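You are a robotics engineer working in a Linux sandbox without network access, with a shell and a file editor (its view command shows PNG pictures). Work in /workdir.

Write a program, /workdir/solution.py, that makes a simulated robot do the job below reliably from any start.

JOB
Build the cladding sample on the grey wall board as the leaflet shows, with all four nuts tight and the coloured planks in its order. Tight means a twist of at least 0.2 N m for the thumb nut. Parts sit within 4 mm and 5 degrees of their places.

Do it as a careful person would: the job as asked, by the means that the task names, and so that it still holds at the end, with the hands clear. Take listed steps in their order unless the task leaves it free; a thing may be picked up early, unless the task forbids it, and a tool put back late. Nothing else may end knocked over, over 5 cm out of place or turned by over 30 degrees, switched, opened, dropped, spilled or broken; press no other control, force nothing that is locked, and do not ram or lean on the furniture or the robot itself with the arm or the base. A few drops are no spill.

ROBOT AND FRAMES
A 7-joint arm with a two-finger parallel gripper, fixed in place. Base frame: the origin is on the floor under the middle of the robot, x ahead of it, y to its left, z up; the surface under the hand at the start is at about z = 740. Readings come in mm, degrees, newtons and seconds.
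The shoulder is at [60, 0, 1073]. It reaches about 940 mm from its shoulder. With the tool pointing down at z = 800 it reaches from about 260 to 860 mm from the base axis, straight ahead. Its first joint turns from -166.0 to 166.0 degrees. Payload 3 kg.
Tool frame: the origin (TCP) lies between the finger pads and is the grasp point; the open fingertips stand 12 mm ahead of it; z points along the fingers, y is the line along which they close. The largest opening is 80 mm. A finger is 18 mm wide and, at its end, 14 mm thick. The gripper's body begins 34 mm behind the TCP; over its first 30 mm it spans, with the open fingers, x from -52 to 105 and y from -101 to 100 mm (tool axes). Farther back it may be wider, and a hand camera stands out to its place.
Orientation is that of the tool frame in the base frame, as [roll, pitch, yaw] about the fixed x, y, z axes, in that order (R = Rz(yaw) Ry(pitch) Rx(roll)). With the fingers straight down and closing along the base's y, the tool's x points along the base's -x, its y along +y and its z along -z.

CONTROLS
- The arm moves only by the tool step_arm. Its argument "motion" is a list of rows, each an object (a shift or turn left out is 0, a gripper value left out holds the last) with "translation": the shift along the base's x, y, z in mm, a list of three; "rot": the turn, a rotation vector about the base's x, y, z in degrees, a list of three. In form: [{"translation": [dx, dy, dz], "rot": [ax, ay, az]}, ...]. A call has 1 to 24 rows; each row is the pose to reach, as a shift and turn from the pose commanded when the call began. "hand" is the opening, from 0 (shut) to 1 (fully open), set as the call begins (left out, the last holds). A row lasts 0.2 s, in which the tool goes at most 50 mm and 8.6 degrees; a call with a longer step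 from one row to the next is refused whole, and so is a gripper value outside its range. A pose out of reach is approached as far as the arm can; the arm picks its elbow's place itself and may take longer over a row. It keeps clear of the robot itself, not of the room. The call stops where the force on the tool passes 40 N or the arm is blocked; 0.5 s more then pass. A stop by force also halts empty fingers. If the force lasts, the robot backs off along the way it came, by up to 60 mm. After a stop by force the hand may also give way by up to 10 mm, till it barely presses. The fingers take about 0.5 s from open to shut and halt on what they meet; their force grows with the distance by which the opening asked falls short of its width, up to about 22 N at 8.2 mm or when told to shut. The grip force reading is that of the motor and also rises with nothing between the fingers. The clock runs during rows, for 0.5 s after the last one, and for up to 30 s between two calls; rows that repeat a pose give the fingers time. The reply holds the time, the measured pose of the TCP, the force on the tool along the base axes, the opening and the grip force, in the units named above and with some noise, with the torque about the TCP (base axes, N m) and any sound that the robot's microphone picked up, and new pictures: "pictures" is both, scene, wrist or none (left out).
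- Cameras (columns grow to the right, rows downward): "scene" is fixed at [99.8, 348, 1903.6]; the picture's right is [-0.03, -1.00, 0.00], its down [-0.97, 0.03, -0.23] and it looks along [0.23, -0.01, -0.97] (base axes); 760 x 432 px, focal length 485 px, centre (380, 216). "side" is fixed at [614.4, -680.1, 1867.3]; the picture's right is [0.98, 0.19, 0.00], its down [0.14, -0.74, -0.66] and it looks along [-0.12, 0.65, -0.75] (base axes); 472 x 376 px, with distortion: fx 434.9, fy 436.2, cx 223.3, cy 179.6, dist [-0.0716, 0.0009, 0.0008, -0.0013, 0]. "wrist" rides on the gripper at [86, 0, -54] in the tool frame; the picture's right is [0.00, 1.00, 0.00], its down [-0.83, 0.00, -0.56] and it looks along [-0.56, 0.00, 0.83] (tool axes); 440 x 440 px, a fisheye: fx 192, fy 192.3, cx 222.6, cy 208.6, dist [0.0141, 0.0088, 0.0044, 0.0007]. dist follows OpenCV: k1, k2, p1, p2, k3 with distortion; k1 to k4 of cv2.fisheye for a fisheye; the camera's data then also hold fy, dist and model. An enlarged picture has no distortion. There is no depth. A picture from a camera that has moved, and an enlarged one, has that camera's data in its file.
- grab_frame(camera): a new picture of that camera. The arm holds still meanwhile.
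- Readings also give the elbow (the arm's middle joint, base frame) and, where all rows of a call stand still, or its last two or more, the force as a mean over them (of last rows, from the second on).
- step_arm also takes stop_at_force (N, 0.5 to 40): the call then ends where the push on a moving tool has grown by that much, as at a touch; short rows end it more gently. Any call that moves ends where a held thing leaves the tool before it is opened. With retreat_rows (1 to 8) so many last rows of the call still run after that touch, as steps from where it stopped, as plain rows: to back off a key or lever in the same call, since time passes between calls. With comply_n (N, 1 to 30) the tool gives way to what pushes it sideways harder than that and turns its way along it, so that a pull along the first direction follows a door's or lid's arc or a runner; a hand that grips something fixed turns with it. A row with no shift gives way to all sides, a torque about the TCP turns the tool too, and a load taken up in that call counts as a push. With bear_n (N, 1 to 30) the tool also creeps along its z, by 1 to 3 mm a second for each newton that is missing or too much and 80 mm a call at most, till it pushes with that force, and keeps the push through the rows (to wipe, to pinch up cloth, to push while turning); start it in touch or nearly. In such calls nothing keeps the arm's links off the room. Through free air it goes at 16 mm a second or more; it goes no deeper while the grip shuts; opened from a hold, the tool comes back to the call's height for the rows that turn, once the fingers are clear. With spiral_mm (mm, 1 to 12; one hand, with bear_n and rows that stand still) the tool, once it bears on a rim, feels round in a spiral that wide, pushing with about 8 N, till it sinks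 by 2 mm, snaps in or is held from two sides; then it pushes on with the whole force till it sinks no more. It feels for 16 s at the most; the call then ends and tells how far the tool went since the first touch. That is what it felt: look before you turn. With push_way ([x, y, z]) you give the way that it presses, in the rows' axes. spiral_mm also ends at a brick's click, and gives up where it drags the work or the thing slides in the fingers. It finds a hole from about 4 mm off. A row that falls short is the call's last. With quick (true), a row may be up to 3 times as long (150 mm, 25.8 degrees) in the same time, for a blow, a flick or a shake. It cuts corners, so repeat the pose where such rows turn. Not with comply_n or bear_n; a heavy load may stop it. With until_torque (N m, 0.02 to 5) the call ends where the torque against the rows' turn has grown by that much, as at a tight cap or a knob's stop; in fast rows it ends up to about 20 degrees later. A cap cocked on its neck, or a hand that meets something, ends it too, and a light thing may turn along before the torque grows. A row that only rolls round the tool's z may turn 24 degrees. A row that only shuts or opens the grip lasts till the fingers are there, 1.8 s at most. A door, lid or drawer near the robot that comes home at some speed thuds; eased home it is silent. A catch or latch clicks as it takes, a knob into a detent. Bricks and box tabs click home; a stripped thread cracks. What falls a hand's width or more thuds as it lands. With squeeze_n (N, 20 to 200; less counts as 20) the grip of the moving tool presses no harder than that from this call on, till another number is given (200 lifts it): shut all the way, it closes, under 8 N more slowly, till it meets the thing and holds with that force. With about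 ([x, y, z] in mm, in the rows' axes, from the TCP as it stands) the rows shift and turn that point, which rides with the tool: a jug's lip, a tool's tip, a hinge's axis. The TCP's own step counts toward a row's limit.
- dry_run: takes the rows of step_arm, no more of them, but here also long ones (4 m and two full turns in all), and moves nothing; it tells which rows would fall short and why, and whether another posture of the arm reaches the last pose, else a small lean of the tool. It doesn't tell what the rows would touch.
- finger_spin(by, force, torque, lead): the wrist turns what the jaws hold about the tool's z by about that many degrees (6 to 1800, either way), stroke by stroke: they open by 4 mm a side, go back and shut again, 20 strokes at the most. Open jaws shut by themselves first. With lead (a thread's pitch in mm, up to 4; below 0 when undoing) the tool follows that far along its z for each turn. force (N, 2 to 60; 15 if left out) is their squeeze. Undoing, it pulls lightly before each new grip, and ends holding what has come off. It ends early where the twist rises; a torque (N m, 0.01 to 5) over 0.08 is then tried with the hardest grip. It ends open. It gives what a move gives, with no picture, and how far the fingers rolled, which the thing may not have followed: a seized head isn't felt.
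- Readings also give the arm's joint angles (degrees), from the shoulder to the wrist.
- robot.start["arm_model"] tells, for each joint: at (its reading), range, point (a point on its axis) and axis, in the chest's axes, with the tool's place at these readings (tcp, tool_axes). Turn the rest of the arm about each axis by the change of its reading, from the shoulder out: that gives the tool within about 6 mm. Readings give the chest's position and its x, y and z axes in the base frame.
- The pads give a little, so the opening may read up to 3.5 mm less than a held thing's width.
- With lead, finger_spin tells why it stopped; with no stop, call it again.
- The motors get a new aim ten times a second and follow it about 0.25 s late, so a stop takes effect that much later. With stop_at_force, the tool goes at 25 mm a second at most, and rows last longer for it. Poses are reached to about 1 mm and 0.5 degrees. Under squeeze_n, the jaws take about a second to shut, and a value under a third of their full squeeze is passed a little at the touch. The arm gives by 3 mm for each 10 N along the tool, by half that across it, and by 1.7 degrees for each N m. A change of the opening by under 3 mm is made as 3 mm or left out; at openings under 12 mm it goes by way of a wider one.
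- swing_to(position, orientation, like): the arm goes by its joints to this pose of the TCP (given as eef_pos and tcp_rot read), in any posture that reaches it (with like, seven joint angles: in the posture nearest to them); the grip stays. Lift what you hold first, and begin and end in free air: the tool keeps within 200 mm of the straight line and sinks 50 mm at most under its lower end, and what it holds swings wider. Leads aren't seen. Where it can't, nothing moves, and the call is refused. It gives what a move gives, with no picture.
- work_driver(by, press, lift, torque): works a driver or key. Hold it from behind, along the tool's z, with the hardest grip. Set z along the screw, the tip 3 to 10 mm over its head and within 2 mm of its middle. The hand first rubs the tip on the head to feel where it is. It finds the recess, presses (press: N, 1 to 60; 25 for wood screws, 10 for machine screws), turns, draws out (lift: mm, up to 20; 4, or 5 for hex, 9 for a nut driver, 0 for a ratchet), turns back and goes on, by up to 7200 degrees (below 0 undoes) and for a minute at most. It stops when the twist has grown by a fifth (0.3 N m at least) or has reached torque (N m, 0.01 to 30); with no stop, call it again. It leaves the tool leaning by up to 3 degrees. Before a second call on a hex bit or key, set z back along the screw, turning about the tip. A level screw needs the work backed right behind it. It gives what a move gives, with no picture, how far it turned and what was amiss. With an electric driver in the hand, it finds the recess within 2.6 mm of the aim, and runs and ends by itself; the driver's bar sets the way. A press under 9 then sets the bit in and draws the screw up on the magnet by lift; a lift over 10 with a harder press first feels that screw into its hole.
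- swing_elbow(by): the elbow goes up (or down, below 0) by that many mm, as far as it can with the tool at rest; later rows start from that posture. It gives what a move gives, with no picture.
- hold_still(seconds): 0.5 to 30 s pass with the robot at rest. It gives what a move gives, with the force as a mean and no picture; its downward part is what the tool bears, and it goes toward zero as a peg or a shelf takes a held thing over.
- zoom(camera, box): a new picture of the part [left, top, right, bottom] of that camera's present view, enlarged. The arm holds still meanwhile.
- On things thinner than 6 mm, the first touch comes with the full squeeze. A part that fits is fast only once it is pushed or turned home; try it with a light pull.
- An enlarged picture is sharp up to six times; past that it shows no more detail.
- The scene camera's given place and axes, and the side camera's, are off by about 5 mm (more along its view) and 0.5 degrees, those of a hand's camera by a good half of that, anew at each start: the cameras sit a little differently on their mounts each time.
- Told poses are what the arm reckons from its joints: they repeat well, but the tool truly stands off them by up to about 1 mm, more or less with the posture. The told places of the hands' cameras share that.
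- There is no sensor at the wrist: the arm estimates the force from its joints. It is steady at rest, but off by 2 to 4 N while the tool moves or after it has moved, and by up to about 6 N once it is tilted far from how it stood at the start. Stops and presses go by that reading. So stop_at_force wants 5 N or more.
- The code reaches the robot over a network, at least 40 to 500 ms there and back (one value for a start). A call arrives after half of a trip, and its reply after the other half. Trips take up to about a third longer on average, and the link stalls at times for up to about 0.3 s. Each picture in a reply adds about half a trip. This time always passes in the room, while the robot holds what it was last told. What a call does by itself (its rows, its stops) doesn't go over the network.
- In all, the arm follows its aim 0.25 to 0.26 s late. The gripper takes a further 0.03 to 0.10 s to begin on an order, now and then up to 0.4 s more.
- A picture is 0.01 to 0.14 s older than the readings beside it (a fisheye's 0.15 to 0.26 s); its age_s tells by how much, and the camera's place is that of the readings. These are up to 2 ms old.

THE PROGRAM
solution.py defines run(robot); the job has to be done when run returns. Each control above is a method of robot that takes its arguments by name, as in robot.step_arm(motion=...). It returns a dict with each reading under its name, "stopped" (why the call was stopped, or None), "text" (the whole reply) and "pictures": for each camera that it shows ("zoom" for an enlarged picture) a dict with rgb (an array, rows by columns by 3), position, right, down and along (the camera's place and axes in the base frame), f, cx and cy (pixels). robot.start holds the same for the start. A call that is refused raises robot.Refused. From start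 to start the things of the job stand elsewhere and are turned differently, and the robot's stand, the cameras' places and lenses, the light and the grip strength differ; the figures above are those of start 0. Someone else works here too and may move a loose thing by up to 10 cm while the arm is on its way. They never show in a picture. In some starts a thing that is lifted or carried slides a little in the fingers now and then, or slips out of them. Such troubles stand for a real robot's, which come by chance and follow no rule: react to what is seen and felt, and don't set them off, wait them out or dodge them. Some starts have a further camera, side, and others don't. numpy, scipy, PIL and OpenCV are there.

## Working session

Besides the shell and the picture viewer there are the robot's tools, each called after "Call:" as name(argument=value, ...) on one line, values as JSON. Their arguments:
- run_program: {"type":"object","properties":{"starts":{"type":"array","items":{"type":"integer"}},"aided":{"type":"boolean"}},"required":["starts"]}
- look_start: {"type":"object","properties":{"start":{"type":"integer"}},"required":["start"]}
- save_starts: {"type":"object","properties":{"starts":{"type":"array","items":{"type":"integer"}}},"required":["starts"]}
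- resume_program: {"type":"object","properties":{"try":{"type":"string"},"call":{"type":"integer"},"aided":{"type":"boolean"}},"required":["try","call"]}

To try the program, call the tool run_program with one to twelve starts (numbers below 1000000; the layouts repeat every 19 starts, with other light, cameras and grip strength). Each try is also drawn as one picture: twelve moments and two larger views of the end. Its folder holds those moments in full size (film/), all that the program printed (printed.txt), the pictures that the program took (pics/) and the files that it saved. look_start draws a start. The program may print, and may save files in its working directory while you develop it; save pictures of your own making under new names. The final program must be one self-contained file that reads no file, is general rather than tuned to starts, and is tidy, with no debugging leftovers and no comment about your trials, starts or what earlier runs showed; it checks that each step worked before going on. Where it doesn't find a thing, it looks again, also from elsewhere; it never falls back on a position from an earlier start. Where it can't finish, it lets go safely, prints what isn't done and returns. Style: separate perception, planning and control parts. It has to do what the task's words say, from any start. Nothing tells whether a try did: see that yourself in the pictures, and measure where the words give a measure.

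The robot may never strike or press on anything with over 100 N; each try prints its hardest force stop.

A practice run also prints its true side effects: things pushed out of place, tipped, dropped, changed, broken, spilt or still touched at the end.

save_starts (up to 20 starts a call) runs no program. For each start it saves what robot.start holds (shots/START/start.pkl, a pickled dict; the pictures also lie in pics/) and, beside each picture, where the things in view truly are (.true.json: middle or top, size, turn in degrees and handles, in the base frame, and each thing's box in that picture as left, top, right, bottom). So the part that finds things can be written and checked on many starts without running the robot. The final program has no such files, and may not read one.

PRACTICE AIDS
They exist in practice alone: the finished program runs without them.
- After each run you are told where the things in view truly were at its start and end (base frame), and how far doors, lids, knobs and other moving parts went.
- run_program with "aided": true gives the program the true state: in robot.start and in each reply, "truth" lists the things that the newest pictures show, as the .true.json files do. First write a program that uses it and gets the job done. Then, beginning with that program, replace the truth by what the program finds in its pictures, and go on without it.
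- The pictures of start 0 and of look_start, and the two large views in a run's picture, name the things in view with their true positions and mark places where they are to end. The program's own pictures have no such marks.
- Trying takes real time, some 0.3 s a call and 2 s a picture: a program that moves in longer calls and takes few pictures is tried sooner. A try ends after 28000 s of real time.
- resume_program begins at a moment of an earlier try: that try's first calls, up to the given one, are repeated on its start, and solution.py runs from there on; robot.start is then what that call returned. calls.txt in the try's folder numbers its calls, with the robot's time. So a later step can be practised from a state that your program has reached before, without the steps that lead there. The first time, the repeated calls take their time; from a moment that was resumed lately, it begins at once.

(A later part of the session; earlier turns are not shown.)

Call:
run_program(starts=[16])

```text
start 16: the program ran to its end; ended at 1 s after 8 calls; force stops 0; side effects: none; picture: runs/003_start16/film.png
truly, at the start (base frame, mm): wall board middle [517.0, 349.0, 767.0], turned -45.0 degrees; thermal pad middle [227.0, 428.0, 745.0], turned -43.0 degrees; wall bracket middle [88.0, 558.0, 764.0], turned 94.0 degrees; thermal pad middle [164.0, 464.0, 745.0], turned 148.0 degrees; wall bracket middle [295.0, 613.0, 764.0], turned -48.0 degrees; thermal pad middle [280.0, 497.0, 745.0], turned -35.0 degrees; wall bracket middle [190.0, 696.0, 764.0], turned -4.0 degrees; thermal pad middle [434.0, 656.0, 745.0], turned 109.0 degrees; wall bracket middle [371.0, 788.0, 764.0], turned -174.0 degrees; insulation slab middle [814.0, -11.0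, 760.0], turned 43.0 degrees; carrier rail middle [338.0, 451.0, 752.0], turned 44.0 degrees; carrier rail middle [624.0, 199.0, 752.0], turned 43.0 degrees; white plank middle [714.0, 130.0, 750.0], turned -34.0 degrees; green plank middle [584.0, 4.0, 750.0], turned -65.0 degrees; red plank middle [861.0, 240.0, 750.0], turned -105.0 degrees; black plank middle [671.0, 59.0, 750.0], turned -42.0 degrees
truly, at the end (base frame, mm): wall board middle [517.0, 349.0, 767.0], turned -45.0 degrees; thermal pad middle [227.0, 428.0, 745.0], turned -43.0 degrees; wall bracket middle [88.0, 558.0, 764.0], turned 94.0 degrees; thermal pad middle [164.0, 464.0, 745.0], turned 148.0 degrees; wall bracket middle [295.0, 613.0, 764.0], turned -48.0 degrees; thermal pad middle [280.0, 497.0, 745.0], turned -35.0 degrees; wall bracket middle [190.0, 696.0, 764.0], turned -4.0 degrees; thermal pad middle [434.0, 656.0, 745.0], turned 109.0 degrees; wall bracket middle [371.0, 788.0, 764.0], turned -174.0 degrees; insulation slab middle [814.0, -11.0, 760.0], turned 43.0 degrees; carrier rail middle [338.0, 451.0, 752.0], turned 44.0 degrees; carrier rail middle [624.0, 199.0, 752.0], turned 43.0 degrees; white plank middle [714.0, 130.0, 750.0], turned -34.0 degrees; green plank middle [584.0, 4.0, 750.0], turned -65.0 degrees; red plank middle [861.0, 240.0, 750.0], turned -105.0 degrees; black plank middle [671.0, 59.0, 750.0], turned -42.0 degrees
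 'printed.txt', 'pics']
['Refused', 'start']
leaf {'position': array([ 426.7,  369.1, 1919.3]), 'right': array([ 0.575 , -0.8182,  0.    ]), 'down': array([-0.8157, -0.5733, -0.0769]), 'along': array([ 0.0629,  0.0442, -0.997 ]), 'f': 1346.0, 'cx': 367.7, 'cy': 508.5, 'age_s': 0.031, 'rgb': (432, 760, 3)}
2.47 times; it has an f, cx and cy of its own
l1 {'position': array([ 426.7,  369.1, 1919.3]), 'right': array([ 0.575 , -0.8182,  0.    ]), 'down': array([-0.8157, -0.5733, -0.0769]), 'along': array([ 0.0629,  0.0442, -0.997 ]), 'f': 3365.1, 'cx': 657.7, 'cy': 931.9, 'age_s': 0.041, 'rgb': (432, 760, 3)}
6.17 times; it has an f, cx and cy of its own
l2 {'position': array([ 426.7,  369.1, 1919.3]), 'right': array([ 0.575 , -0.8182,  0.    ]), 'down': array([-0.8157, -0.5733, -0.0769]), 'along': array([ 0.0629,  0.0442, -0.997 ]), 'f': 3140.8, 'cx': 34.4, 'cy': 1071.4, 'age_s': 0.041, 'rgb': (432, 760, 3)}
5.76 times; it has an f, cx and cy of its own
l3 {'position': array([ 426.7,  369.1, 1919.3]), 'right': array([ 0.575 , -0.8182,  0.    ]), 'down': array([-0.8157, -0.5733, -0.0769]), 'along': array([ 0.0629,  0.0442, -0.997 ]), 'f': 3365.1, 'cx': 596.0, 'cy': 654.2, 'age_s': 0.041, 'rgb': (432, 760, 3)}
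6.17 times; it has an f, cx and cy of its own
l4 {'position': array([ 426.7,  369.1, 1919.3]), 'right': array([ 0.575 , -0.8182,  0.    ]), 'down': array([-0.8157, -0.5733, -0.0769]), 'along': array([ 0.0629,  0.0442, -0.997 ]), 'f': 3365.1, 'cx': -21.1, 'cy': 777.6, 'age_s': 0.041, 'rgb': (432, 760, 3)}
6.17 times; it has an f, cx and cy of its own
board {'position': array([ 426.7,  369.1, 1919.3]), 'right': array([ 0.575 , -0.8182,  0.    ]), 'down': array([-0.8157, -0.5733, -0.0769]), 'along': array([ 0.0629,  0.0442, -0.997 ]), 'f': 1239.8, 'cx': 300.4, 'cy': 150.1, 'age_s': 0.021, 'rgb': (432, 760, 3)}
2.27 times; it has an f, cx and cy of its own
left {'position': array([ 426.7,  369.1, 1919.3]), 'right': array([ 0.575 , -0.8182,  0.    ]), 'down': array([-0.8157, -0.5733, -0.0769]), 'along': array([ 0.0629,  0.0442, -0.997 ]), 'f': 942.2, 'cx': 613.3, 'cy': 148.6, 'age_s': 0.044, 'rgb': (432, 760, 3)}
1.73 times; it has an f, cx and cy of its own
right {'position': array([ 426.7,  369.1, 1919.3]), 'right': array([ 0.575 , -0.8182,  0.    ]), 'down': array([-0.8157, -0.5733, -0.0769]), 'along': array([ 0.0629,  0.0442, -0.997 ]), 'f': 981.5, 'cx': 76.0, 'cy': 244.8, 'age_s': 0.034, 'rgb': (432, 760, 3)}
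1.80 times; it has an f, cx and cy of its own
```

```bash
cd /workdir; ls -R runs/003_start16 | head -50; head -c 600 runs/003_start16/printed.txt; cat runs/003_start16/calls.txt; python3 -c "
import cv2,glob,numpy as np
f=sorted(glob.glob('runs/003_start16/pics/*zoom*.png'))
print(f)
x=[cv2.imread(a) for a in f]
cv2.imwrite('pics/a.png',np.vstack([np.hstack(x[1:3]),np.hstack(x[3:5])]))
cv2.imwrite('pics/b.png',np.vstack([np.hstack([x[0],x[5]]),np.hstack(x[6:8])]))
"
```

```text
runs/003_start16:
calls.txt
film
film.png
pics
printed.txt
solution.py

runs/003_start16/film:
00_0s.png
01_0s.png
02_0s.png
03_0s.png
04_0s.png
05_0s.png
06_1s.png
07_1s.png
08_1s.png
09_1s.png
10_1s.png
11_1s.png

runs/003_start16/pics:
000_scene.json
000_scene.png
000_side.json
000_side.png
000_wrist.json
000_wrist.png
001_zoom.json
001_zoom.png
002_zoom.json
002_zoom.png
003_zoom.json
003_zoom.png
004_zoom.json
004_zoom.png
005_zoom.json
005_zoom.png
006_zoom.json
006_zoom.png
007_zoom.json
007_zoom.png
008_zoom.json
008_zoom.png
/workdir/runs/003_start16 3.13.15 (main, Aug  5 2026, 12:25:43) [GCC 15.3.0] ['.link', 'solution.py', 'printed.txt', 'pics']
['Refused', 'start']
leaf {'position': array([ 426.7,  369.1, 1919.3]), 'right': array([ 0.575 , -0.8182,  0.    ]), 'down': array([-0.8157, -0.5733, -0.0769]), 'along': array([ 0.0629,  0.0442, -0.997 ]), 'f': 1346.0, 'cx': 367.7, 'cy': 508.5, 'age_s': 0.031, 'rgb': (432, 760, 3)}
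2.47 times; it has an f, cx and cy of its own
l1 {'position': array([ 426.7,  369.1, 1919.3]), 'right': array([ 0.575 , -0.8182,  0.    ]), 'down': array([-0.8157, -0.5733, -0.0769]), 'along':1 0.1 s zoom
2 0.2 s zoom
3 0.3 s zoom
4 0.4 s zoom
5 0.5 s zoom
6 0.5 s zoom
7 0.6 s zoom
8 0.7 s zoom
['runs/003_start16/pics/001_zoom.png', 'runs/003_start16/pics/002_zoom.png', 'runs/003_start16/pics/003_zoom.png', 'runs/003_start16/pics/004_zoom.png', 'runs/003_start16/pics/005_zoom.png', 'runs/003_start16/pics/006_zoom.png', 'runs/003_start16/pics/007_zoom.png', 'runs/003_start16/pics/008_zoom.png']
```

View /workdir/pics/a.png

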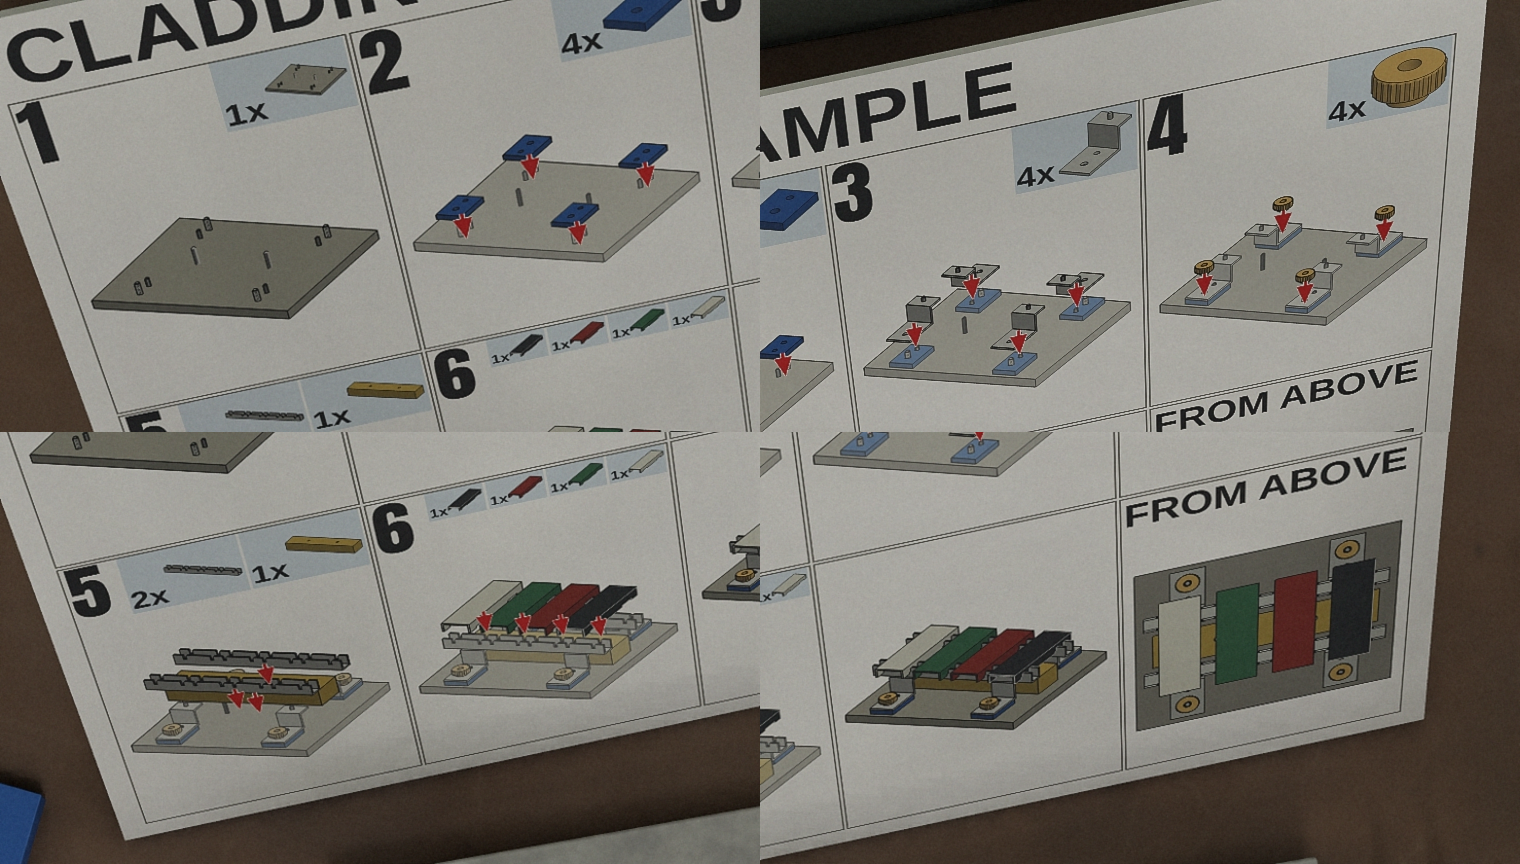

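View /workdir/pics/b.png

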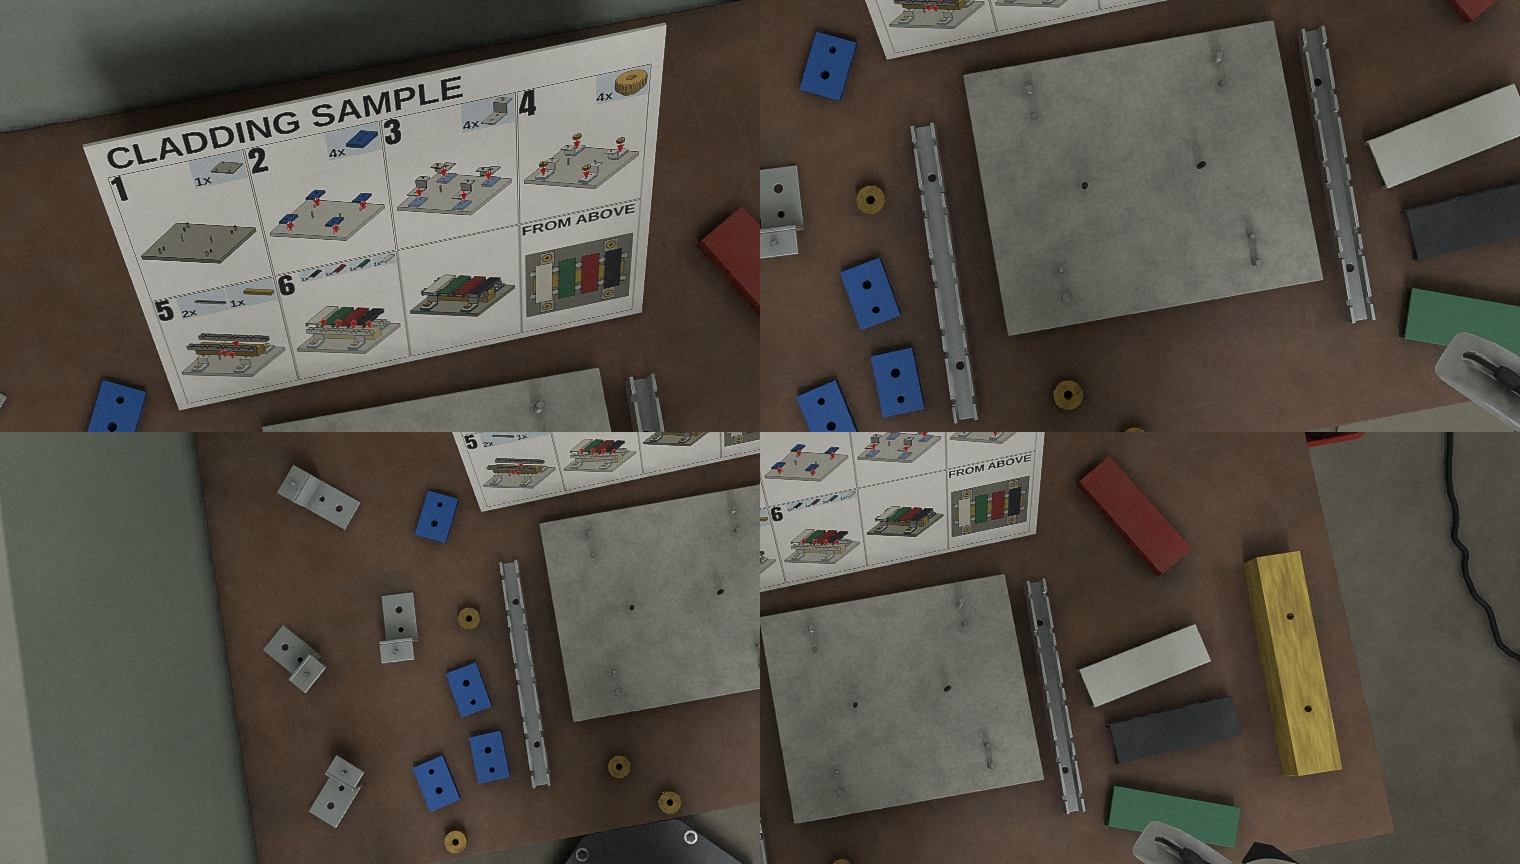

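View /workdir/runs/003_start16/film.png

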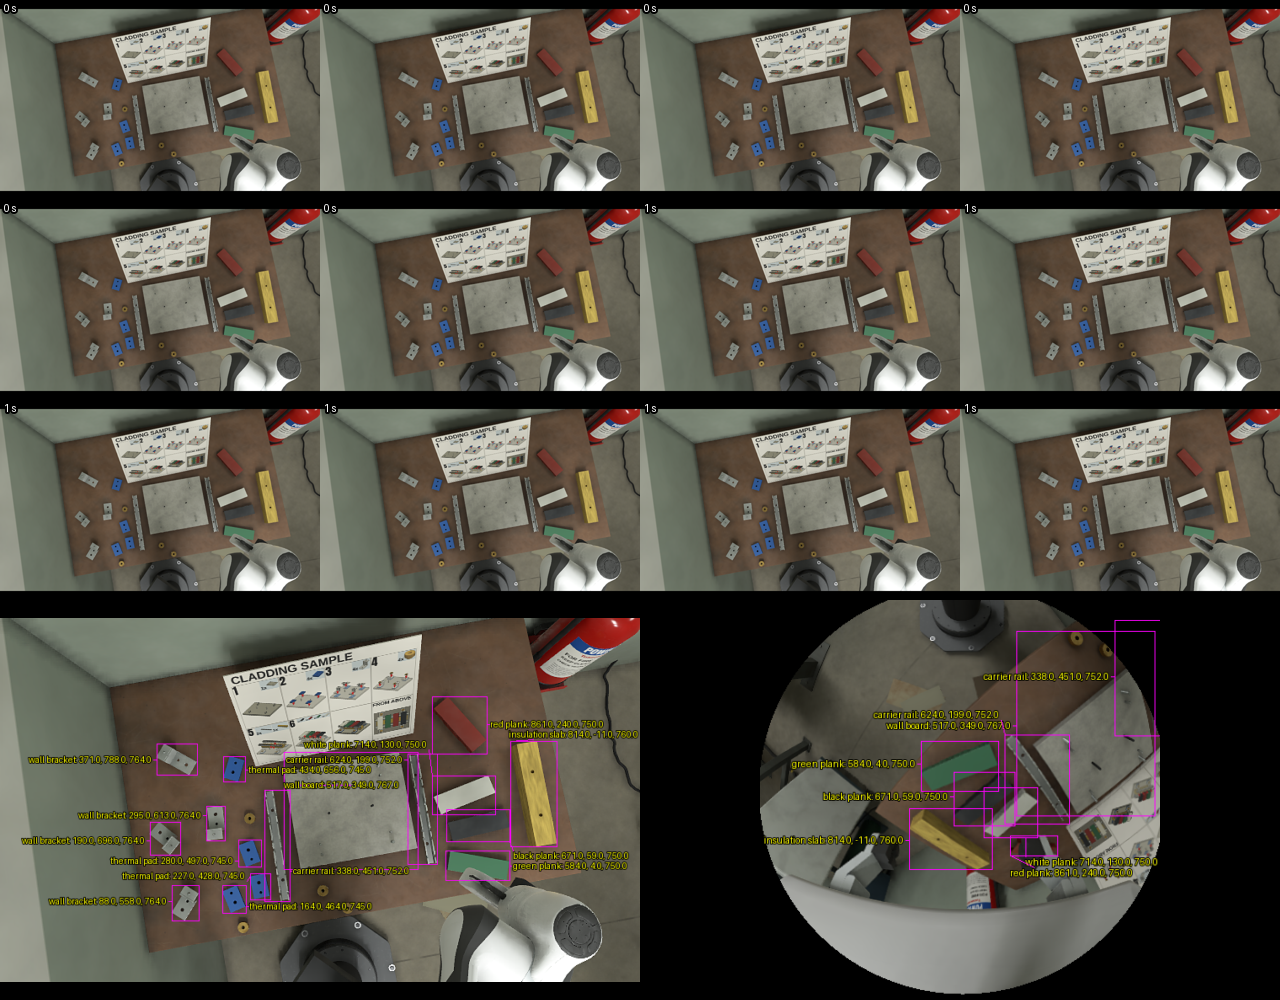

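```bash
mkdir -p /workdir/dev; cd /workdir; cat > dev/ex.py <<'EOF'
import numpy as np, cv2, pickle, time
from scipy.spatial.transform import Rotation as Ro
def Rz(a): return Ro.from_euler('z',a,degrees=True).as_matrix()
DOWN=np.diag([-1.,1,-1])
def down(yaw,tilt=0): return Rz(yaw)@DOWN@Ro.from_euler('y',tilt,degrees=True).as_matrix()
class Arm:
    def __init__(s,robot):
        s.r=robot; s.upd(robot.start); s.log=[]
    def upd(s,r):
        if 'eef_pos' in r:
            s.last=r; s.p=np.array(r['eef_pos'],float); s.R=Ro.from_euler('xyz',r['tcp_rot'],degrees=True).as_matrix()
        return r
    def go(s,p,R=None,step=45,hold=1,**kw):
        R=s.R if R is None else R
        d=np.array(p,float)-s.p; w=Ro.from_matrix(R@s.R.T).as_rotvec(degrees=True)
        n=int(max(1,np.ceil(np.linalg.norm(d)/step),np.ceil(np.linalg.norm(w)/8)))
        if n+hold>24:
            s.go(s.p+d/2,Ro.from_rotvec(w/2,degrees=True).as_matrix()@s.R,step,0,**kw)
            return s.go(p,R,step,hold,**kw)
        rows=[{'translation':(d*min(1,i/n)).tolist(),'rot':(w*min(1,i/n)).tolist()} for i in range(1,n+1+hold)]
        r=s.upd(s.r.step_arm(motion=rows,**kw))
        if r['stopped']: print('STOP',r['stopped'])
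        return r
    def shot(s,name,box=None,cam='wrist'):
        t=time.time()
        if box is None: r=s.r.grab_frame(camera=cam); p=r['pictures'][cam]
        else: r=s.r.zoom(camera=cam,box=[float(b) for b in box]); p=r['pictures']['zoom']
        p=dict(p); p['tcp']=s.p.copy(); p['R']=s.R.copy(); p['name']=name; p['box']=box; p['q']=s.last['joint angles']
        s.log.append(p); cv2.imwrite(f'my_{name}.png',p['rgb'][:,:,::-1])
        print(name,round(time.time()-t,2),{k:(v.shape if k=='rgb' else v) for k,v in p.items() if k not in('R','name')}, r['text'] if box else '')
        return p
    def save(s): pickle.dump(s.log,open('log.pkl','wb'))
EOF
cat > solution.py <<'EOF'
import sys; sys.path.insert(0,'/workdir/dev')
from ex import *
def run(robot):
    a=Arm(robot)
    B=np.array([517,349,740.]); Rb=Rz(-45)
    t=time.time()
    r=a.go(B+Rb@[0,-30,260],down(45)); print(r['text'],time.time()-t)
    a.shot('a'); a.shot('az',[130,100,330,300]); a.shot('az2',[20,100,220,300]); a.shot('az3',[0,0,440,440])
    r=a.go(B+Rb@[-80,-90,120],down(45)); print(r['text'])
    a.shot('b'); a.shot('bz',[170,160,270,260]); a.shot('bz2',[130,100,330,300])
    a.save()
EOF
```

```text
(no output)
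```

Call:
run_program(starts=[16])

```text
start 16: the program ran to its end; ended at 5 s after 9 calls; force stops 0; side effects: none; picture: runs/004_start16/film.png
truly, at the start (base frame, mm): wall board middle [517.0, 349.0, 767.0], turned -45.0 degrees; thermal pad middle [227.0, 428.0, 745.0], turned -43.0 degrees; wall bracket middle [88.0, 558.0, 764.0], turned 94.0 degrees; thermal pad middle [164.0, 464.0, 745.0], turned 148.0 degrees; wall bracket middle [295.0, 613.0, 764.0], turned -48.0 degrees; thermal pad middle [280.0, 497.0, 745.0], turned -35.0 degrees; wall bracket middle [190.0, 696.0, 764.0], turned -4.0 degrees; thermal pad middle [434.0, 656.0, 745.0], turned 109.0 degrees; wall bracket middle [371.0, 788.0, 764.0], turned -174.0 degrees; insulation slab middle [814.0, -11.0, 760.0], turned 43.0 degrees; carrier rail middle [338.0, 451.0, 752.0], turned 44.0 degrees; carrier rail middle [624.0, 199.0, 752.0], turned 43.0 degrees; white plank middle [714.0, 130.0, 750.0], turned -34.0 degrees; green plank middle [584.0, 4.0, 750.0], turned -65.0 degrees; red plank middle [861.0, 240.0, 750.0], turned -105.0 degrees; black plank middle [671.0, 59.0, 750.0], turned -42.0 degrees
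truly, at the end (base frame, mm): wall board middle [517.0, 349.0, 767.0], turned -45.0 degrees; thermal pad middle [227.0, 428.0, 745.0], turned -43.0 degrees; wall bracket middle [88.0, 558.0, 764.0], turned 94.0 degrees; thermal pad middle [164.0, 464.0, 745.0], turned 148.0 degrees; wall bracket middle [295.0, 613.0, 764.0], turned -48.0 degrees; thermal pad middle [280.0, 497.0, 745.0], turned -35.0 degrees; wall bracket middle [190.0, 696.0, 764.0], turned -4.0 degrees; thermal pad middle [434.0, 656.0, 745.0], turned 109.0 degrees; wall bracket middle [371.0, 788.0, 764.0], turned -174.0 degrees; insulation slab middle [814.0, -11.0, 760.0], turned 43.0 degrees; carrier rail middle [338.0, 451.0, 752.0], turned 44.0 degrees; carrier rail middle [624.0, 199.0, 752.0], turned 43.0 degrees; white plank middle [714.0, 130.0, 750.0], turned -34.0 degrees; green plank middle [584.0, 4.0, 750.0], turned -65.0 degrees; red plank middle [861.0, 240.0, 750.0], turned -105.0 degrees; black plank middle [671.0, 59.0, 750.0], turned -42.0 degrees
-01,  7.111e-01,  3.000e-04]), 'down': array([0.5892, 0.5823, 0.5601]), 'along': array([ 0.3982,  0.3939, -0.8284]), 'f': 147.9, 'cx': 317.0, 'cy': 317.0, 'age_s': 0.202, 'rgb': (440, 440, 3), 'tcp': array([495.9, 328. , 999.7]), 'box': [20, 100, 220, 300], 'q': [19.8, 4.6, 17.4, 124.2, -1.8, 51.6, -6.5]} 0.77 times; it has an f, cx and cy of its own
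az3 0.69 {'position': array([ 435.4,  268.7, 1054.7]), 'right': array([-7.027e-01,  7.115e-01,  3.000e-04]), 'down': array([0.5895, 0.582 , 0.5602]), 'along': array([ 0.3984,  0.3938, -0.8284]), 'f': 102.6, 'cx': 219.8, 'cy': 219.8, 'age_s': 0.212, 'rgb': (440, 440, 3), 'tcp': array([495.9, 328. , 999.7]), 'box': [0, 0, 440, 440], 'q': [19.8, 4.6, 17.4, 124.2, -1.8, 51.6, -6.5]} 0.53 times; it has an f, cx and cy of its own
time: 4.5
eef_pos: [396.0, 341.9, 860.1]
tcp_rot: [180.0, -0.1, -134.8]
contact_force: [-0.3, 2.2, -0.9]
torque: [-0.33, 0.05, 0.1]
gripper_width: 79.9
gripper_force: 0.0
joint angles: [25.1, 11.4, 19.4, 141.4, -8.0, 28.3, 6.0]
elbow: [173.9, 84.2, 1366.9]
joints allow a turn about the tool's z of: [120.0, -250.0]
chest position: [0.0, 0.0, 1073.0]
chest axes: [[1.0, 0.0, 0.0], [0.0, 1.0, 0.0], [0.0, 0.0, 1.0]]
b 0.94 {'position': array([335.9, 282.3, 914.9]), 'right': array([-7.086e-01,  7.056e-01,  4.000e-04]), 'down': array([0.5848, 0.587 , 0.5598]), 'along': array([ 0.3948,  0.3969, -0.8286]), 'f': 192.0, 'cx': 222.6, 'cy': 208.6, 'fy': 192.3, 'dist': array([0.0141, 0.0088, 0.0044, 0.0007]), 'model': 'fisheye', 'age_s': 0.204, 'rgb': (440, 440, 3), 'tcp': array([396. , 341.9, 860.1]), 'box': None, 'q': [25.1, 11.4, 19.4, 141.4, -8.0, 28.3, 6.0]} 
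bz 0.67 {'position': array([336. , 282.3, 915. ]), 'right': array([-7.086e-01,  7.056e-01,  5.000e-04]), 'down': array([0.5849, 0.587 , 0.5597]), 'along': array([ 0.3947,  0.397 , -0.8286]), 'f': 807.0, 'cx': 232.0, 'cy': 213.3, 'age_s': 0.227, 'rgb': (440, 440, 3), 'tcp': array([396. , 341.9, 860.1]), 'box': [170, 160, 270, 260], 'q': [25.1, 11.4, 19.4, 141.4, -8.0, 28.3, 6.0]} 4.20 times; it has an f, cx and cy of its own
bz2 0.7 {'position': array([336. , 282.3, 915.1]), 'right': array([-7.087e-01,  7.055e-01,  6.000e-04]), 'down': array([0.5848, 0.587 , 0.5598]), 'along': array([ 0.3946,  0.3971, -0.8286]), 'f': 341.5, 'cx': 200.0, 'cy': 242.7, 'age_s': 0.217, 'rgb': (440, 440, 3), 'tcp': array([396. , 341.9, 860.1]), 'box': [130, 100, 330, 300], 'q': [25.1, 11.4, 19.4, 141.4, -8.0, 28.3, 6.0]} 1.78 times; it has an f, cx and cy of its own
```

```bash
cd /workdir; cat > dev/m.py <<'EOF'
#!/usr/bin/env python3
# montage: m.py out cols scale files...
import sys,cv2,numpy as np,os
out,cols,sc=sys.argv[1],int(sys.argv[2]),float(sys.argv[3])
ims=[]
for f in sys.argv[4:]:
    im=cv2.imread(f); im=cv2.resize(im,None,fx=sc,fy=sc,interpolation=cv2.INTER_CUBIC if sc>1 else cv2.INTER_AREA)
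    cv2.putText(im,os.path.basename(f)[:-4],(4,14),0,0.5,(0,255,255),1); ims.append(im)
h=max(i.shape[0] for i in ims); w=max(i.shape[1] for i in ims)
rows=(len(ims)+cols-1)//cols
M=np.zeros((rows*h,cols*w,3),np.uint8)
for k,i in enumerate(ims): M[k//cols*h:k//cols*h+i.shape[0],k%cols*w:k%cols*w+i.shape[1]]=i
cv2.imwrite(out,M)
EOF
chmod +x dev/m.py; cat runs/004_start16/printed.txt | cut -c1-420 | head -20; dev/m.py pics/a.png 4 1 runs/004_start16/my_*.png
```

```text
time: 2.5
eef_pos: [495.9, 328.0, 999.7]
tcp_rot: [-180.0, -0.1, -135.2]
contact_force: [2.2, 0.8, -0.6]
torque: [-0.24, 0.12, 0.0]
gripper_width: 79.9
gripper_force: 0.1
joint angles: [19.8, 4.6, 17.4, 124.2, -1.8, 51.6, -6.5]
elbow: [149.1, 57.9, 1382.1]
joints allow a turn about the tool's z of: [120.0, -200.0]
chest position: [0.0, 0.0, 1073.0]
chest axes: [[1.0, 0.0001, 0.0], [-0.0001, 1.0, 0.0], [0.0, 0.0, 1.0]] 1.7471387386322021
a 1.04 {'position': array([ 435.4,  268.8, 1054.7]), 'right': array([-7.034e-01,  7.108e-01,  2.000e-04]), 'down': array([0.589 , 0.5828, 0.5599]), 'along': array([ 0.3979,  0.3939, -0.8286]), 'f': 192.0, 'cx': 222.6, 'cy': 208.6, 'fy': 192.3, 'dist': array([0.0141, 0.0088, 0.0044, 0.0007]), 'model': 'fisheye', 'age_s': 0.212, 'rgb': (440, 440, 3), 'tcp': array([495.9, 328. , 999.7]), 'box': None, 'q': [19.8, 4.6, 17
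az 0.81 {'position': array([ 435.4,  268.7, 1054.7]), 'right': array([-7.032e-01,  7.110e-01,  3.000e-04]), 'down': array([0.5891, 0.5825, 0.5601]), 'along': array([ 0.3981,  0.3939, -0.8285]), 'f': 341.5, 'cx': 200.0, 'cy': 242.7, 'age_s': 0.212, 'rgb': (440, 440, 3), 'tcp': array([495.9, 328. , 999.7]), 'box': [130, 100, 330, 300], 'q': [19.8, 4.6, 17.4, 124.2, -1.8, 51.6, -6.5]} 1.78 times; it has an f, cx and cy 
az2 0.73 {'position': array([ 435.5,  268.7, 1054.7]), 'right': array([-7.031e-01,  7.111e-01,  3.000e-04]), 'down': array([0.5892, 0.5823, 0.5601]), 'along': array([ 0.3982,  0.3939, -0.8284]), 'f': 147.9, 'cx': 317.0, 'cy': 317.0, 'age_s': 0.202, 'rgb': (440, 440, 3), 'tcp': array([495.9, 328. , 999.7]), 'box': [20, 100, 220, 300], 'q': [19.8, 4.6, 17.4, 124.2, -1.8, 51.6, -6.5]} 0.77 times; it has an f, cx and cy 
az3 0.69 {'position': array([ 435.4,  268.7, 1054.7]), 'right': array([-7.027e-01,  7.115e-01,  3.000e-04]), 'down': array([0.5895, 0.582 , 0.5602]), 'along': array([ 0.3984,  0.3938, -0.8284]), 'f': 102.6, 'cx': 219.8, 'cy': 219.8, 'age_s': 0.212, 'rgb': (440, 440, 3), 'tcp': array([495.9, 328. , 999.7]), 'box': [0, 0, 440, 440], 'q': [19.8, 4.6, 17.4, 124.2, -1.8, 51.6, -6.5]} 0.53 times; it has an f, cx and cy of 
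time: 4.5
eef_pos: [396.0, 341.9, 860.1]
tcp_rot: [180.0, -0.1, -134.8]
contact_force: [-0.3, 2.2, -0.9]
```

View /workdir/pics/a.png

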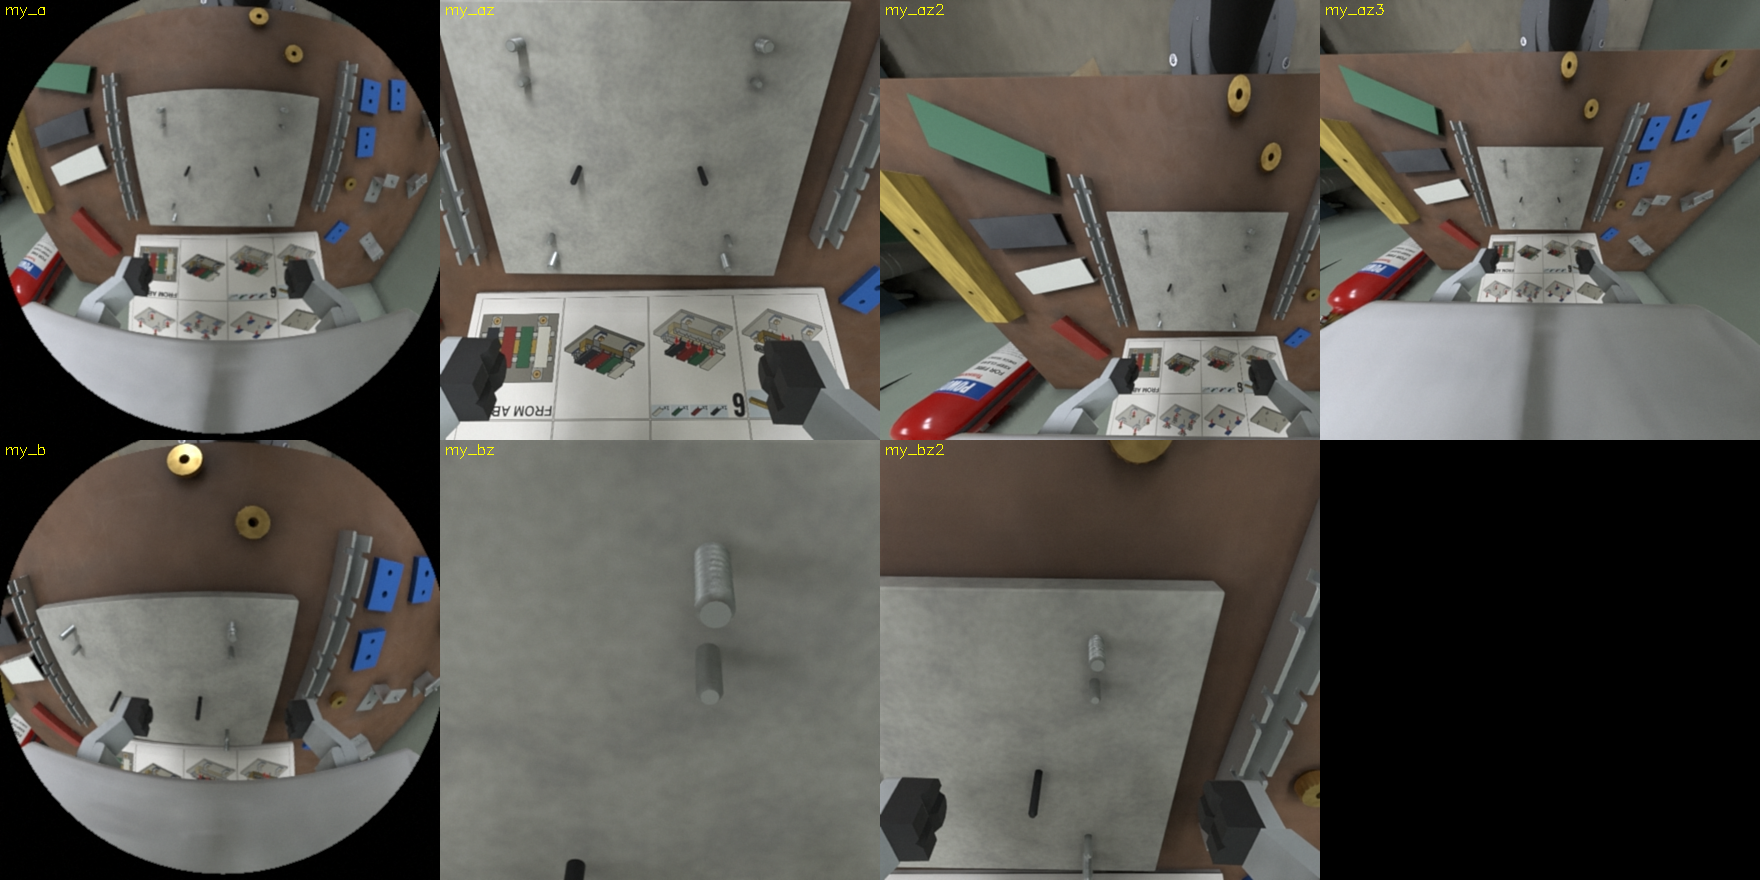

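```bash
cd /workdir; cat > dev/layouts.py <<'EOF'
import json,glob,numpy as np,pickle
def truth(i):
    T={}
    for f in glob.glob(f'/workdir/shots/{i}/pics/*.true.json'):
        d=json.load(open(f))
        for k,v in d.items():
            if isinstance(v,list):
                for x in v: T[(x['name'],tuple(x['centre']))]=x
    return list(T.values())
if __name__=='__main__':
  for i in range(19):
    T=truth(i); b=[t for t in T if t['name']=='wall board'][0]
    a=np.radians(b['yaw']); R=np.array([[np.cos(a),-np.sin(a)],[np.sin(a),np.cos(a)]]); c=np.array(b['centre'][:2])
    print(i,len(T),'board',b['centre'],b['yaw'],b['size'],'robot in board',np.round(R.T@(np.array([60,0])-c)), 'sizes', len(set(tuple(t['size']) for t in T)))
    s=''
    for t in sorted(T,key=lambda t:t['name']):
        if t is b: continue
        p=R.T@(np.array(t['centre'][:2])-c); r=np.hypot(t['centre'][0]-60,t['centre'][1])
        s+=f" {t['name'].split()[0][:3]}({p[0]:.0f},{p[1]:.0f},{(t['yaw']-b['yaw']+180)%360-180:.0f}|{r:.0f})"
    print('   ',s)
EOF
python3 dev/layouts.py; python3 -c "
import sys; sys.path.insert(0,'dev')
from layouts import *
print(set((t['name'],tuple(t['size']),tuple(t['foot_top_z'])) for i in range(19) for t in truth(i)))"
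```

```text
0 16 board [455.0, 371.0, 767.0] -45.0 [300.0, 250.0, 54.0] robot in board [ -17. -542.] sizes 6
     bla(308,-132,4|523) car(-202,-78,92|499) car(198,-40,93|546) gre(263,-233,-7|416) ins(490,-124,-71|657) red(317,77,-166|703) the(-272,-66,31|539) the(-484,-137,-164|618) the(-460,40,164|732) the(-360,-57,-72|593) wal(-292,-172,33|461) wal(-321,148,-132|754) wal(-459,-56,74|657) wal(-294,30,85|635) whi(317,-34,-5|608)
1 16 board [460.0, 444.0, 767.0] -52.0 [300.0, 250.0, 54.0] robot in board [ 104. -589.] sizes 6
     bla(345,-78,9|565) car(-186,-85,97|581) car(204,-64,98|534) gre(322,-156,3|484) ins(479,-1,87|697) red(311,150,41|767) the(-263,33,-29|721) the(-274,-282,58|486) the(-443,-107,-151|728) the(-277,163,-93|843) wal(-424,-216,46|646) wal(-267,-168,-83|561) wal(-326,-104,-106|648) wal(-406,119,133|872) whi(322,-2,5|626)
2 16 board [474.0, 389.0, 767.0] -43.0 [300.0, 250.0, 54.0] robot in board [ -37. -567.] sizes 6
     bla(520,-32,-101|772) car(-194,4,88|592) car(185,-79,86|537) gre(302,-180,-4|515) ins(427,-116,87|647) red(324,173,51|824) the(-130,-228,-76|352) the(-280,-47,-14|574) the(-249,76,-170|676) the(-333,97,-144|727) wal(-387,-173,158|527) wal(-406,196,51|847) wal(-257,-195,70|432) wal(-386,-44,-73|628) whi(298,-82,4|590)
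3 16 board [438.0, 436.0, 767.0] -42.0 [300.0, 250.0, 54.0] robot in board [  11. -577.] sizes 6
     bla(317,-117,-3|552) car(-186,-31,87|581) car(209,-5,83|606) gre(271,-210,-11|450) ins(491,-43,-118|718) red(348,203,-95|849) the(-275,-201,-2|473) the(-281,227,-78|856) the(-245,-1,-11|630) the(-370,121,77|795) wal(-361,-123,100|587) wal(-467,111,-36|838) wal(-262,-92,1|557) wal(-400,-20,42|692) whi(322,-32,-3|628)
4 16 board [436.0, 406.0, 767.0] -42.0 [300.0, 250.0, 54.0] robot in board [  -8. -553.] sizes 6
     bla(362,-51,-63|624) car(-189,28,90|609) car(183,-27,87|560) gre(316,-212,-2|470) ins(468,-77,-90|673) red(309,103,-22|729) the(-275,-101,145|525) the(-272,16,-167|628) the(-266,117,92|718) the(-356,63,91|708) wal(-353,-176,-83|511) wal(-424,-10,86|684) wal(-452,100,-70|790) wal(-309,270,-103|876) whi(352,244,7|875)
5 16 board [573.0, 264.0, 767.0] -44.0 [300.0, 250.0, 54.0] robot in board [-186. -546.] sizes 6
     bla(310,-70,-3|687) car(-207,26,89|572) car(188,-23,90|643) gre(322,-184,-37|624) ins(452,23,81|855) red(316,162,-84|868) the(-463,-29,39|587) the(-333,-22,130|545) the(-256,-17,-3|534) the(-431,226,78|810) wal(-297,-137,-40|424) wal(-488,-176,-13|478) wal(-267,203,179|754) wal(-343,95,138|661) whi(297,3,4|731)
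6 16 board [436.0, 344.0, 767.0] -43.0 [300.0, 250.0, 54.0] robot in board [ -40. -508.] sizes 6
     bla(331,-100,-2|552) car(-185,1,90|529) car(192,-6,92|553) gre(247,-205,-4|418) ins(483,-94,-82|667) red(329,148,-90|752) the(-164,-186,66|345) the(-467,-5,-170|660) the(-301,147,-37|705) the(-403,130,-21|734) wal(-425,-166,-130|515) wal(-330,-100,-171|501) wal(-285,33,-140|594) wal(-260,268,6|806) whi(325,-16,-13|613)
7 16 board [471.0, 421.0, 767.0] -46.0 [300.0, 250.0, 54.0] robot in board [  17. -588.] sizes 6
     bla(201,-229,1|403) car(-184,-55,94|570) car(181,2,-90|612) gre(502,-90,84|695) ins(411,-105,91|623) red(303,89,0|734) the(-260,-203,-141|475) the(-467,-222,-33|607) the(-306,-114,-5|574) the(-472,86,-164|833) wal(-369,-218,-153|535) wal(-411,-102,-38|648) wal(-398,6,89|724) wal(-268,41,-80|690) whi(298,204,177|840)
8 16 board [526.0, 368.0, 767.0] -41.0 [300.0, 250.0, 54.0] robot in board [-110. -583.] sizes 6
     bla(324,-168,0|601) car(-198,-47,83|543) car(198,-88,86|584) gre(297,-248,-1|528) ins(480,-166,-96|723) red(356,81,-45|812) the(-296,-202,129|424) the(-301,-17,-173|598) the(-383,83,89|720) the(-199,141,66|730) wal(-493,-156,108|574) wal(-375,-107,-86|545) wal(-443,-16,39|658) wal(-238,268,27|861) whi(338,-55,-2|693)
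9 16 board [532.0, 409.0, 767.0] 52.0 [300.0, 250.0, 54.0] robot in board [-613.  120.] sizes 6
     bla(-142,-319,-100|644) car(-16,174,-7|599) car(-64,-212,-7|642) gre(-248,-329,111|578) ins(-89,-482,168|798) red(138,-344,8|883) the(-152,298,-95|494) the(38,361,-96|694) the(238,291,32|868) the(166,206,-84|784) wal(-55,268,143|577) wal(-135,452,107|582) wal(37,246,-172|662) wal(140,313,-5|777) whi(-55,-327,-105|715)
10 16 board [506.0, 347.0, 767.0] -45.0 [300.0, 250.0, 54.0] robot in board [ -70. -561.] sizes 6
     bla(315,-85,-3|612) car(-180,-13,89|558) car(194,-11,90|609) gre(301,-180,18|532) ins(448,-78,89|708) red(383,170,-15|860) the(-257,-162,161|440) the(-358,-184,101|474) the(-246,79,147|664) the(-172,-209,61|367) wal(-460,-192,-131|536) wal(-347,-76,32|559) wal(-402,47,-113|693) wal(-296,185,-8|779) whi(313,-9,4|672)
11 16 board [521.0, 377.0, 767.0] -43.0 [300.0, 250.0, 54.0] robot in board [ -80. -590.] sizes 6
     bla(318,-129,-2|610) car(-186,-51,88|550) car(194,-32,90|622) gre(332,-212,-1|559) ins(500,-112,94|751) red(323,117,-41|814) the(-361,-86,-132|577) the(-101,-214,-12|376) the(-254,-10,5|606) the(-263,97,133|711) wal(-359,-180,54|496) wal(-449,102,17|784) wal(-369,-5,101|653) wal(-295,271,-7|887) whi(314,-58,-8|662)
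12 16 board [442.0, 438.0, 767.0] -41.0 [300.0, 250.0, 54.0] robot in board [  -1. -581.] sizes 6
     bla(324,-141,-11|547) car(-189,-31,86|581) car(191,-3,89|609) gre(317,-223,-12|479) ins(462,-131,80|646) red(343,163,-99|820) the(-2,-208,29|373) the(-254,-147,-164|503) the(-434,103,-106|809) the(-259,155,20|780) wal(-451,-175,179|606) wal(-337,-152,148|545) wal(-457,-81,73|676) wal(-314,40,172|695) whi(324,-15,-1|653)
13 16 board [469.0, 358.0, 767.0] -45.0 [300.0, 250.0, 54.0] robot in board [ -36. -542.] sizes 6
     bla(296,-111,1|545) car(-195,-71,91|498) car(190,-50,90|542) gre(371,-221,-161|519) ins(457,-6,-103|729) red(283,157,12|769) the(-279,-193,151|426) the(-286,-81,-26|525) the(-399,-123,-141|554) the(-314,161,-113|756) wal(-431,-222,-156|509) wal(-476,15,128|710) wal(-286,29,14|624) wal(-416,223,133|854) whi(295,-32,0|608)
14 16 board [392.0, 414.0, 767.0] -135.0 [300.0, 250.0, 54.0] robot in board [528.  58.] sizes 6
     bla(92,297,91|497) car(54,-163,176|522) car(31,174,-180|510) gre(190,289,98|409) ins(56,457,171|618) red(-100,296,100|671) the(-33,-254,96|642) the(-83,-508,20|833) the(-121,-299,14|740) the(-133,-396,-58|801) wal(222,-352,-67|511) wal(111,-346,168|580) wal(19,-361,-16|659) wal(-241,-298,151|847) whi(13,285,86|562)
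15 16 board [443.0, 366.0, 767.0] -43.0 [300.0, 250.0, 54.0] robot in board [ -30. -529.] sizes 6
     bla(302,-120,-7|527) car(-189,-38,88|516) car(197,-20,90|557) gre(343,-199,0|498) ins(526,58,80|809) red(325,240,170|847) the(-284,-161,3|447) the(-350,120,160|723) the(-269,80,-99|654) the(-320,-9,-122|595) wal(-431,-195,-107|521) wal(-367,-105,-16|541) wal(-451,-27,148|655) wal(-436,189,-79|825) whi(365,-41,-2|628)
16 16 board [517.0, 349.0, 767.0] -45.0 [300.0, 250.0, 54.0] robot in board [ -76. -570.] sizes 6
     bla(314,-96,3|614) car(-199,-54,89|530) car(182,-30,88|598) gre(291,-197,-20|524) ins(465,-45,88|754) red(320,166,-60|836) the(-261,-149,2|459) the(-331,-168,-167|476) the(-272,-63,10|544) the(-276,158,154|755) wal(-451,-156,139|559) wal(-344,30,-3|657) wal(-477,14,41|708) wal(-414,207,-129|847) whi(294,-16,11|667)
17 16 board [462.0, 440.0, 767.0] -51.0 [300.0, 250.0, 54.0] robot in board [  89. -589.] sizes 6
     bla(328,-89,6|554) car(-183,-73,96|583) car(202,-40,93|561) gre(332,-187,16|470) ins(460,58,98|747) red(277,173,4|786) the(-235,-264,-7|460) the(-468,-286,24|635) the(-251,-95,-26|600) the(-264,33,-165|715) wal(-335,-247,114|545) wal(-398,-159,63|650) wal(-352,-41,1|704) wal(-405,110,-133|856) whi(309,-4,9|625)
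18 16 board [715.0, 2.0, 767.0] -88.0 [300.0, 250.0, 54.0] robot in board [ -21. -655.] sizes 6
     bla(328,-101,4|654) car(-182,-31,88|645) car(203,-51,80|644) gre(322,-203,7|567) ins(491,-151,-113|718) red(350,99,0|840) the(-347,-89,175|653) the(-270,-84,1|623) the(-247,65,-7|754) the(-328,164,-149|874) wal(-302,-189,-134|544) wal(-447,-162,121|652) wal(-439,42,150|813) wal(-330,65,178|783) whi(326,-6,-3|735)
{('insulation slab', (260.0, 52.0, 40.0), (740.0, 780.0)), ('red plank', (150.0, 48.0, 20.0), (740.0, 760.0)), ('green plank', (150.0, 48.0, 20.0), (740.0, 760.0)), ('wall bracket', (40.0, 85.0, 49.0), (740.0, 789.0)), ('white plank', (150.0, 48.0, 20.0), (740.0, 760.0)), ('thermal pad', (40.0, 58.0, 10.0), (740.0, 750.0)), ('carrier rail', (280.0, 22.0, 24.0), (740.0, 764.0)), ('wall board', (300.0, 250.0, 54.0), (740.0, 794.0)), ('black plank', (150.0, 48.0, 20.0), (740.0, 760.0))}
```

```bash
cd /workdir; python3 -c "
import pickle, numpy as np, cv2
pos={0:(362,77),1:(424,70),2:(393,343),3:(512,185),4:(258,213),5:(421,76),6:(265,320),7:(406,318),8:(460,130),9:(537,197),10:(413,92),11:(396,111),12:(422,90),13:(360,347),14:(385,372),15:(295,253),16:(465,122),17:(448,154)}
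ims=[]
for i,(x,y) in pos.items():
    s=pickle.load(open(f'shots/{i}/start.pkl','rb'))
    im=s['pictures']['scene']['rgb'][y-35:y+35,x-35:x+35]
    im=cv2.resize(im,(280,280),interpolation=cv2.INTER_CUBIC).copy()
    cv2.putText(im,str(i),(10,30),0,1,(255,255,0),2)
    ims.append(im)
m=np.vstack([np.hstack(ims[j:j+6]) for j in range(0,18,6)])
cv2.imwrite('pics/a.png',m[:,:,::-1])
"
```

```text
(no output)
```

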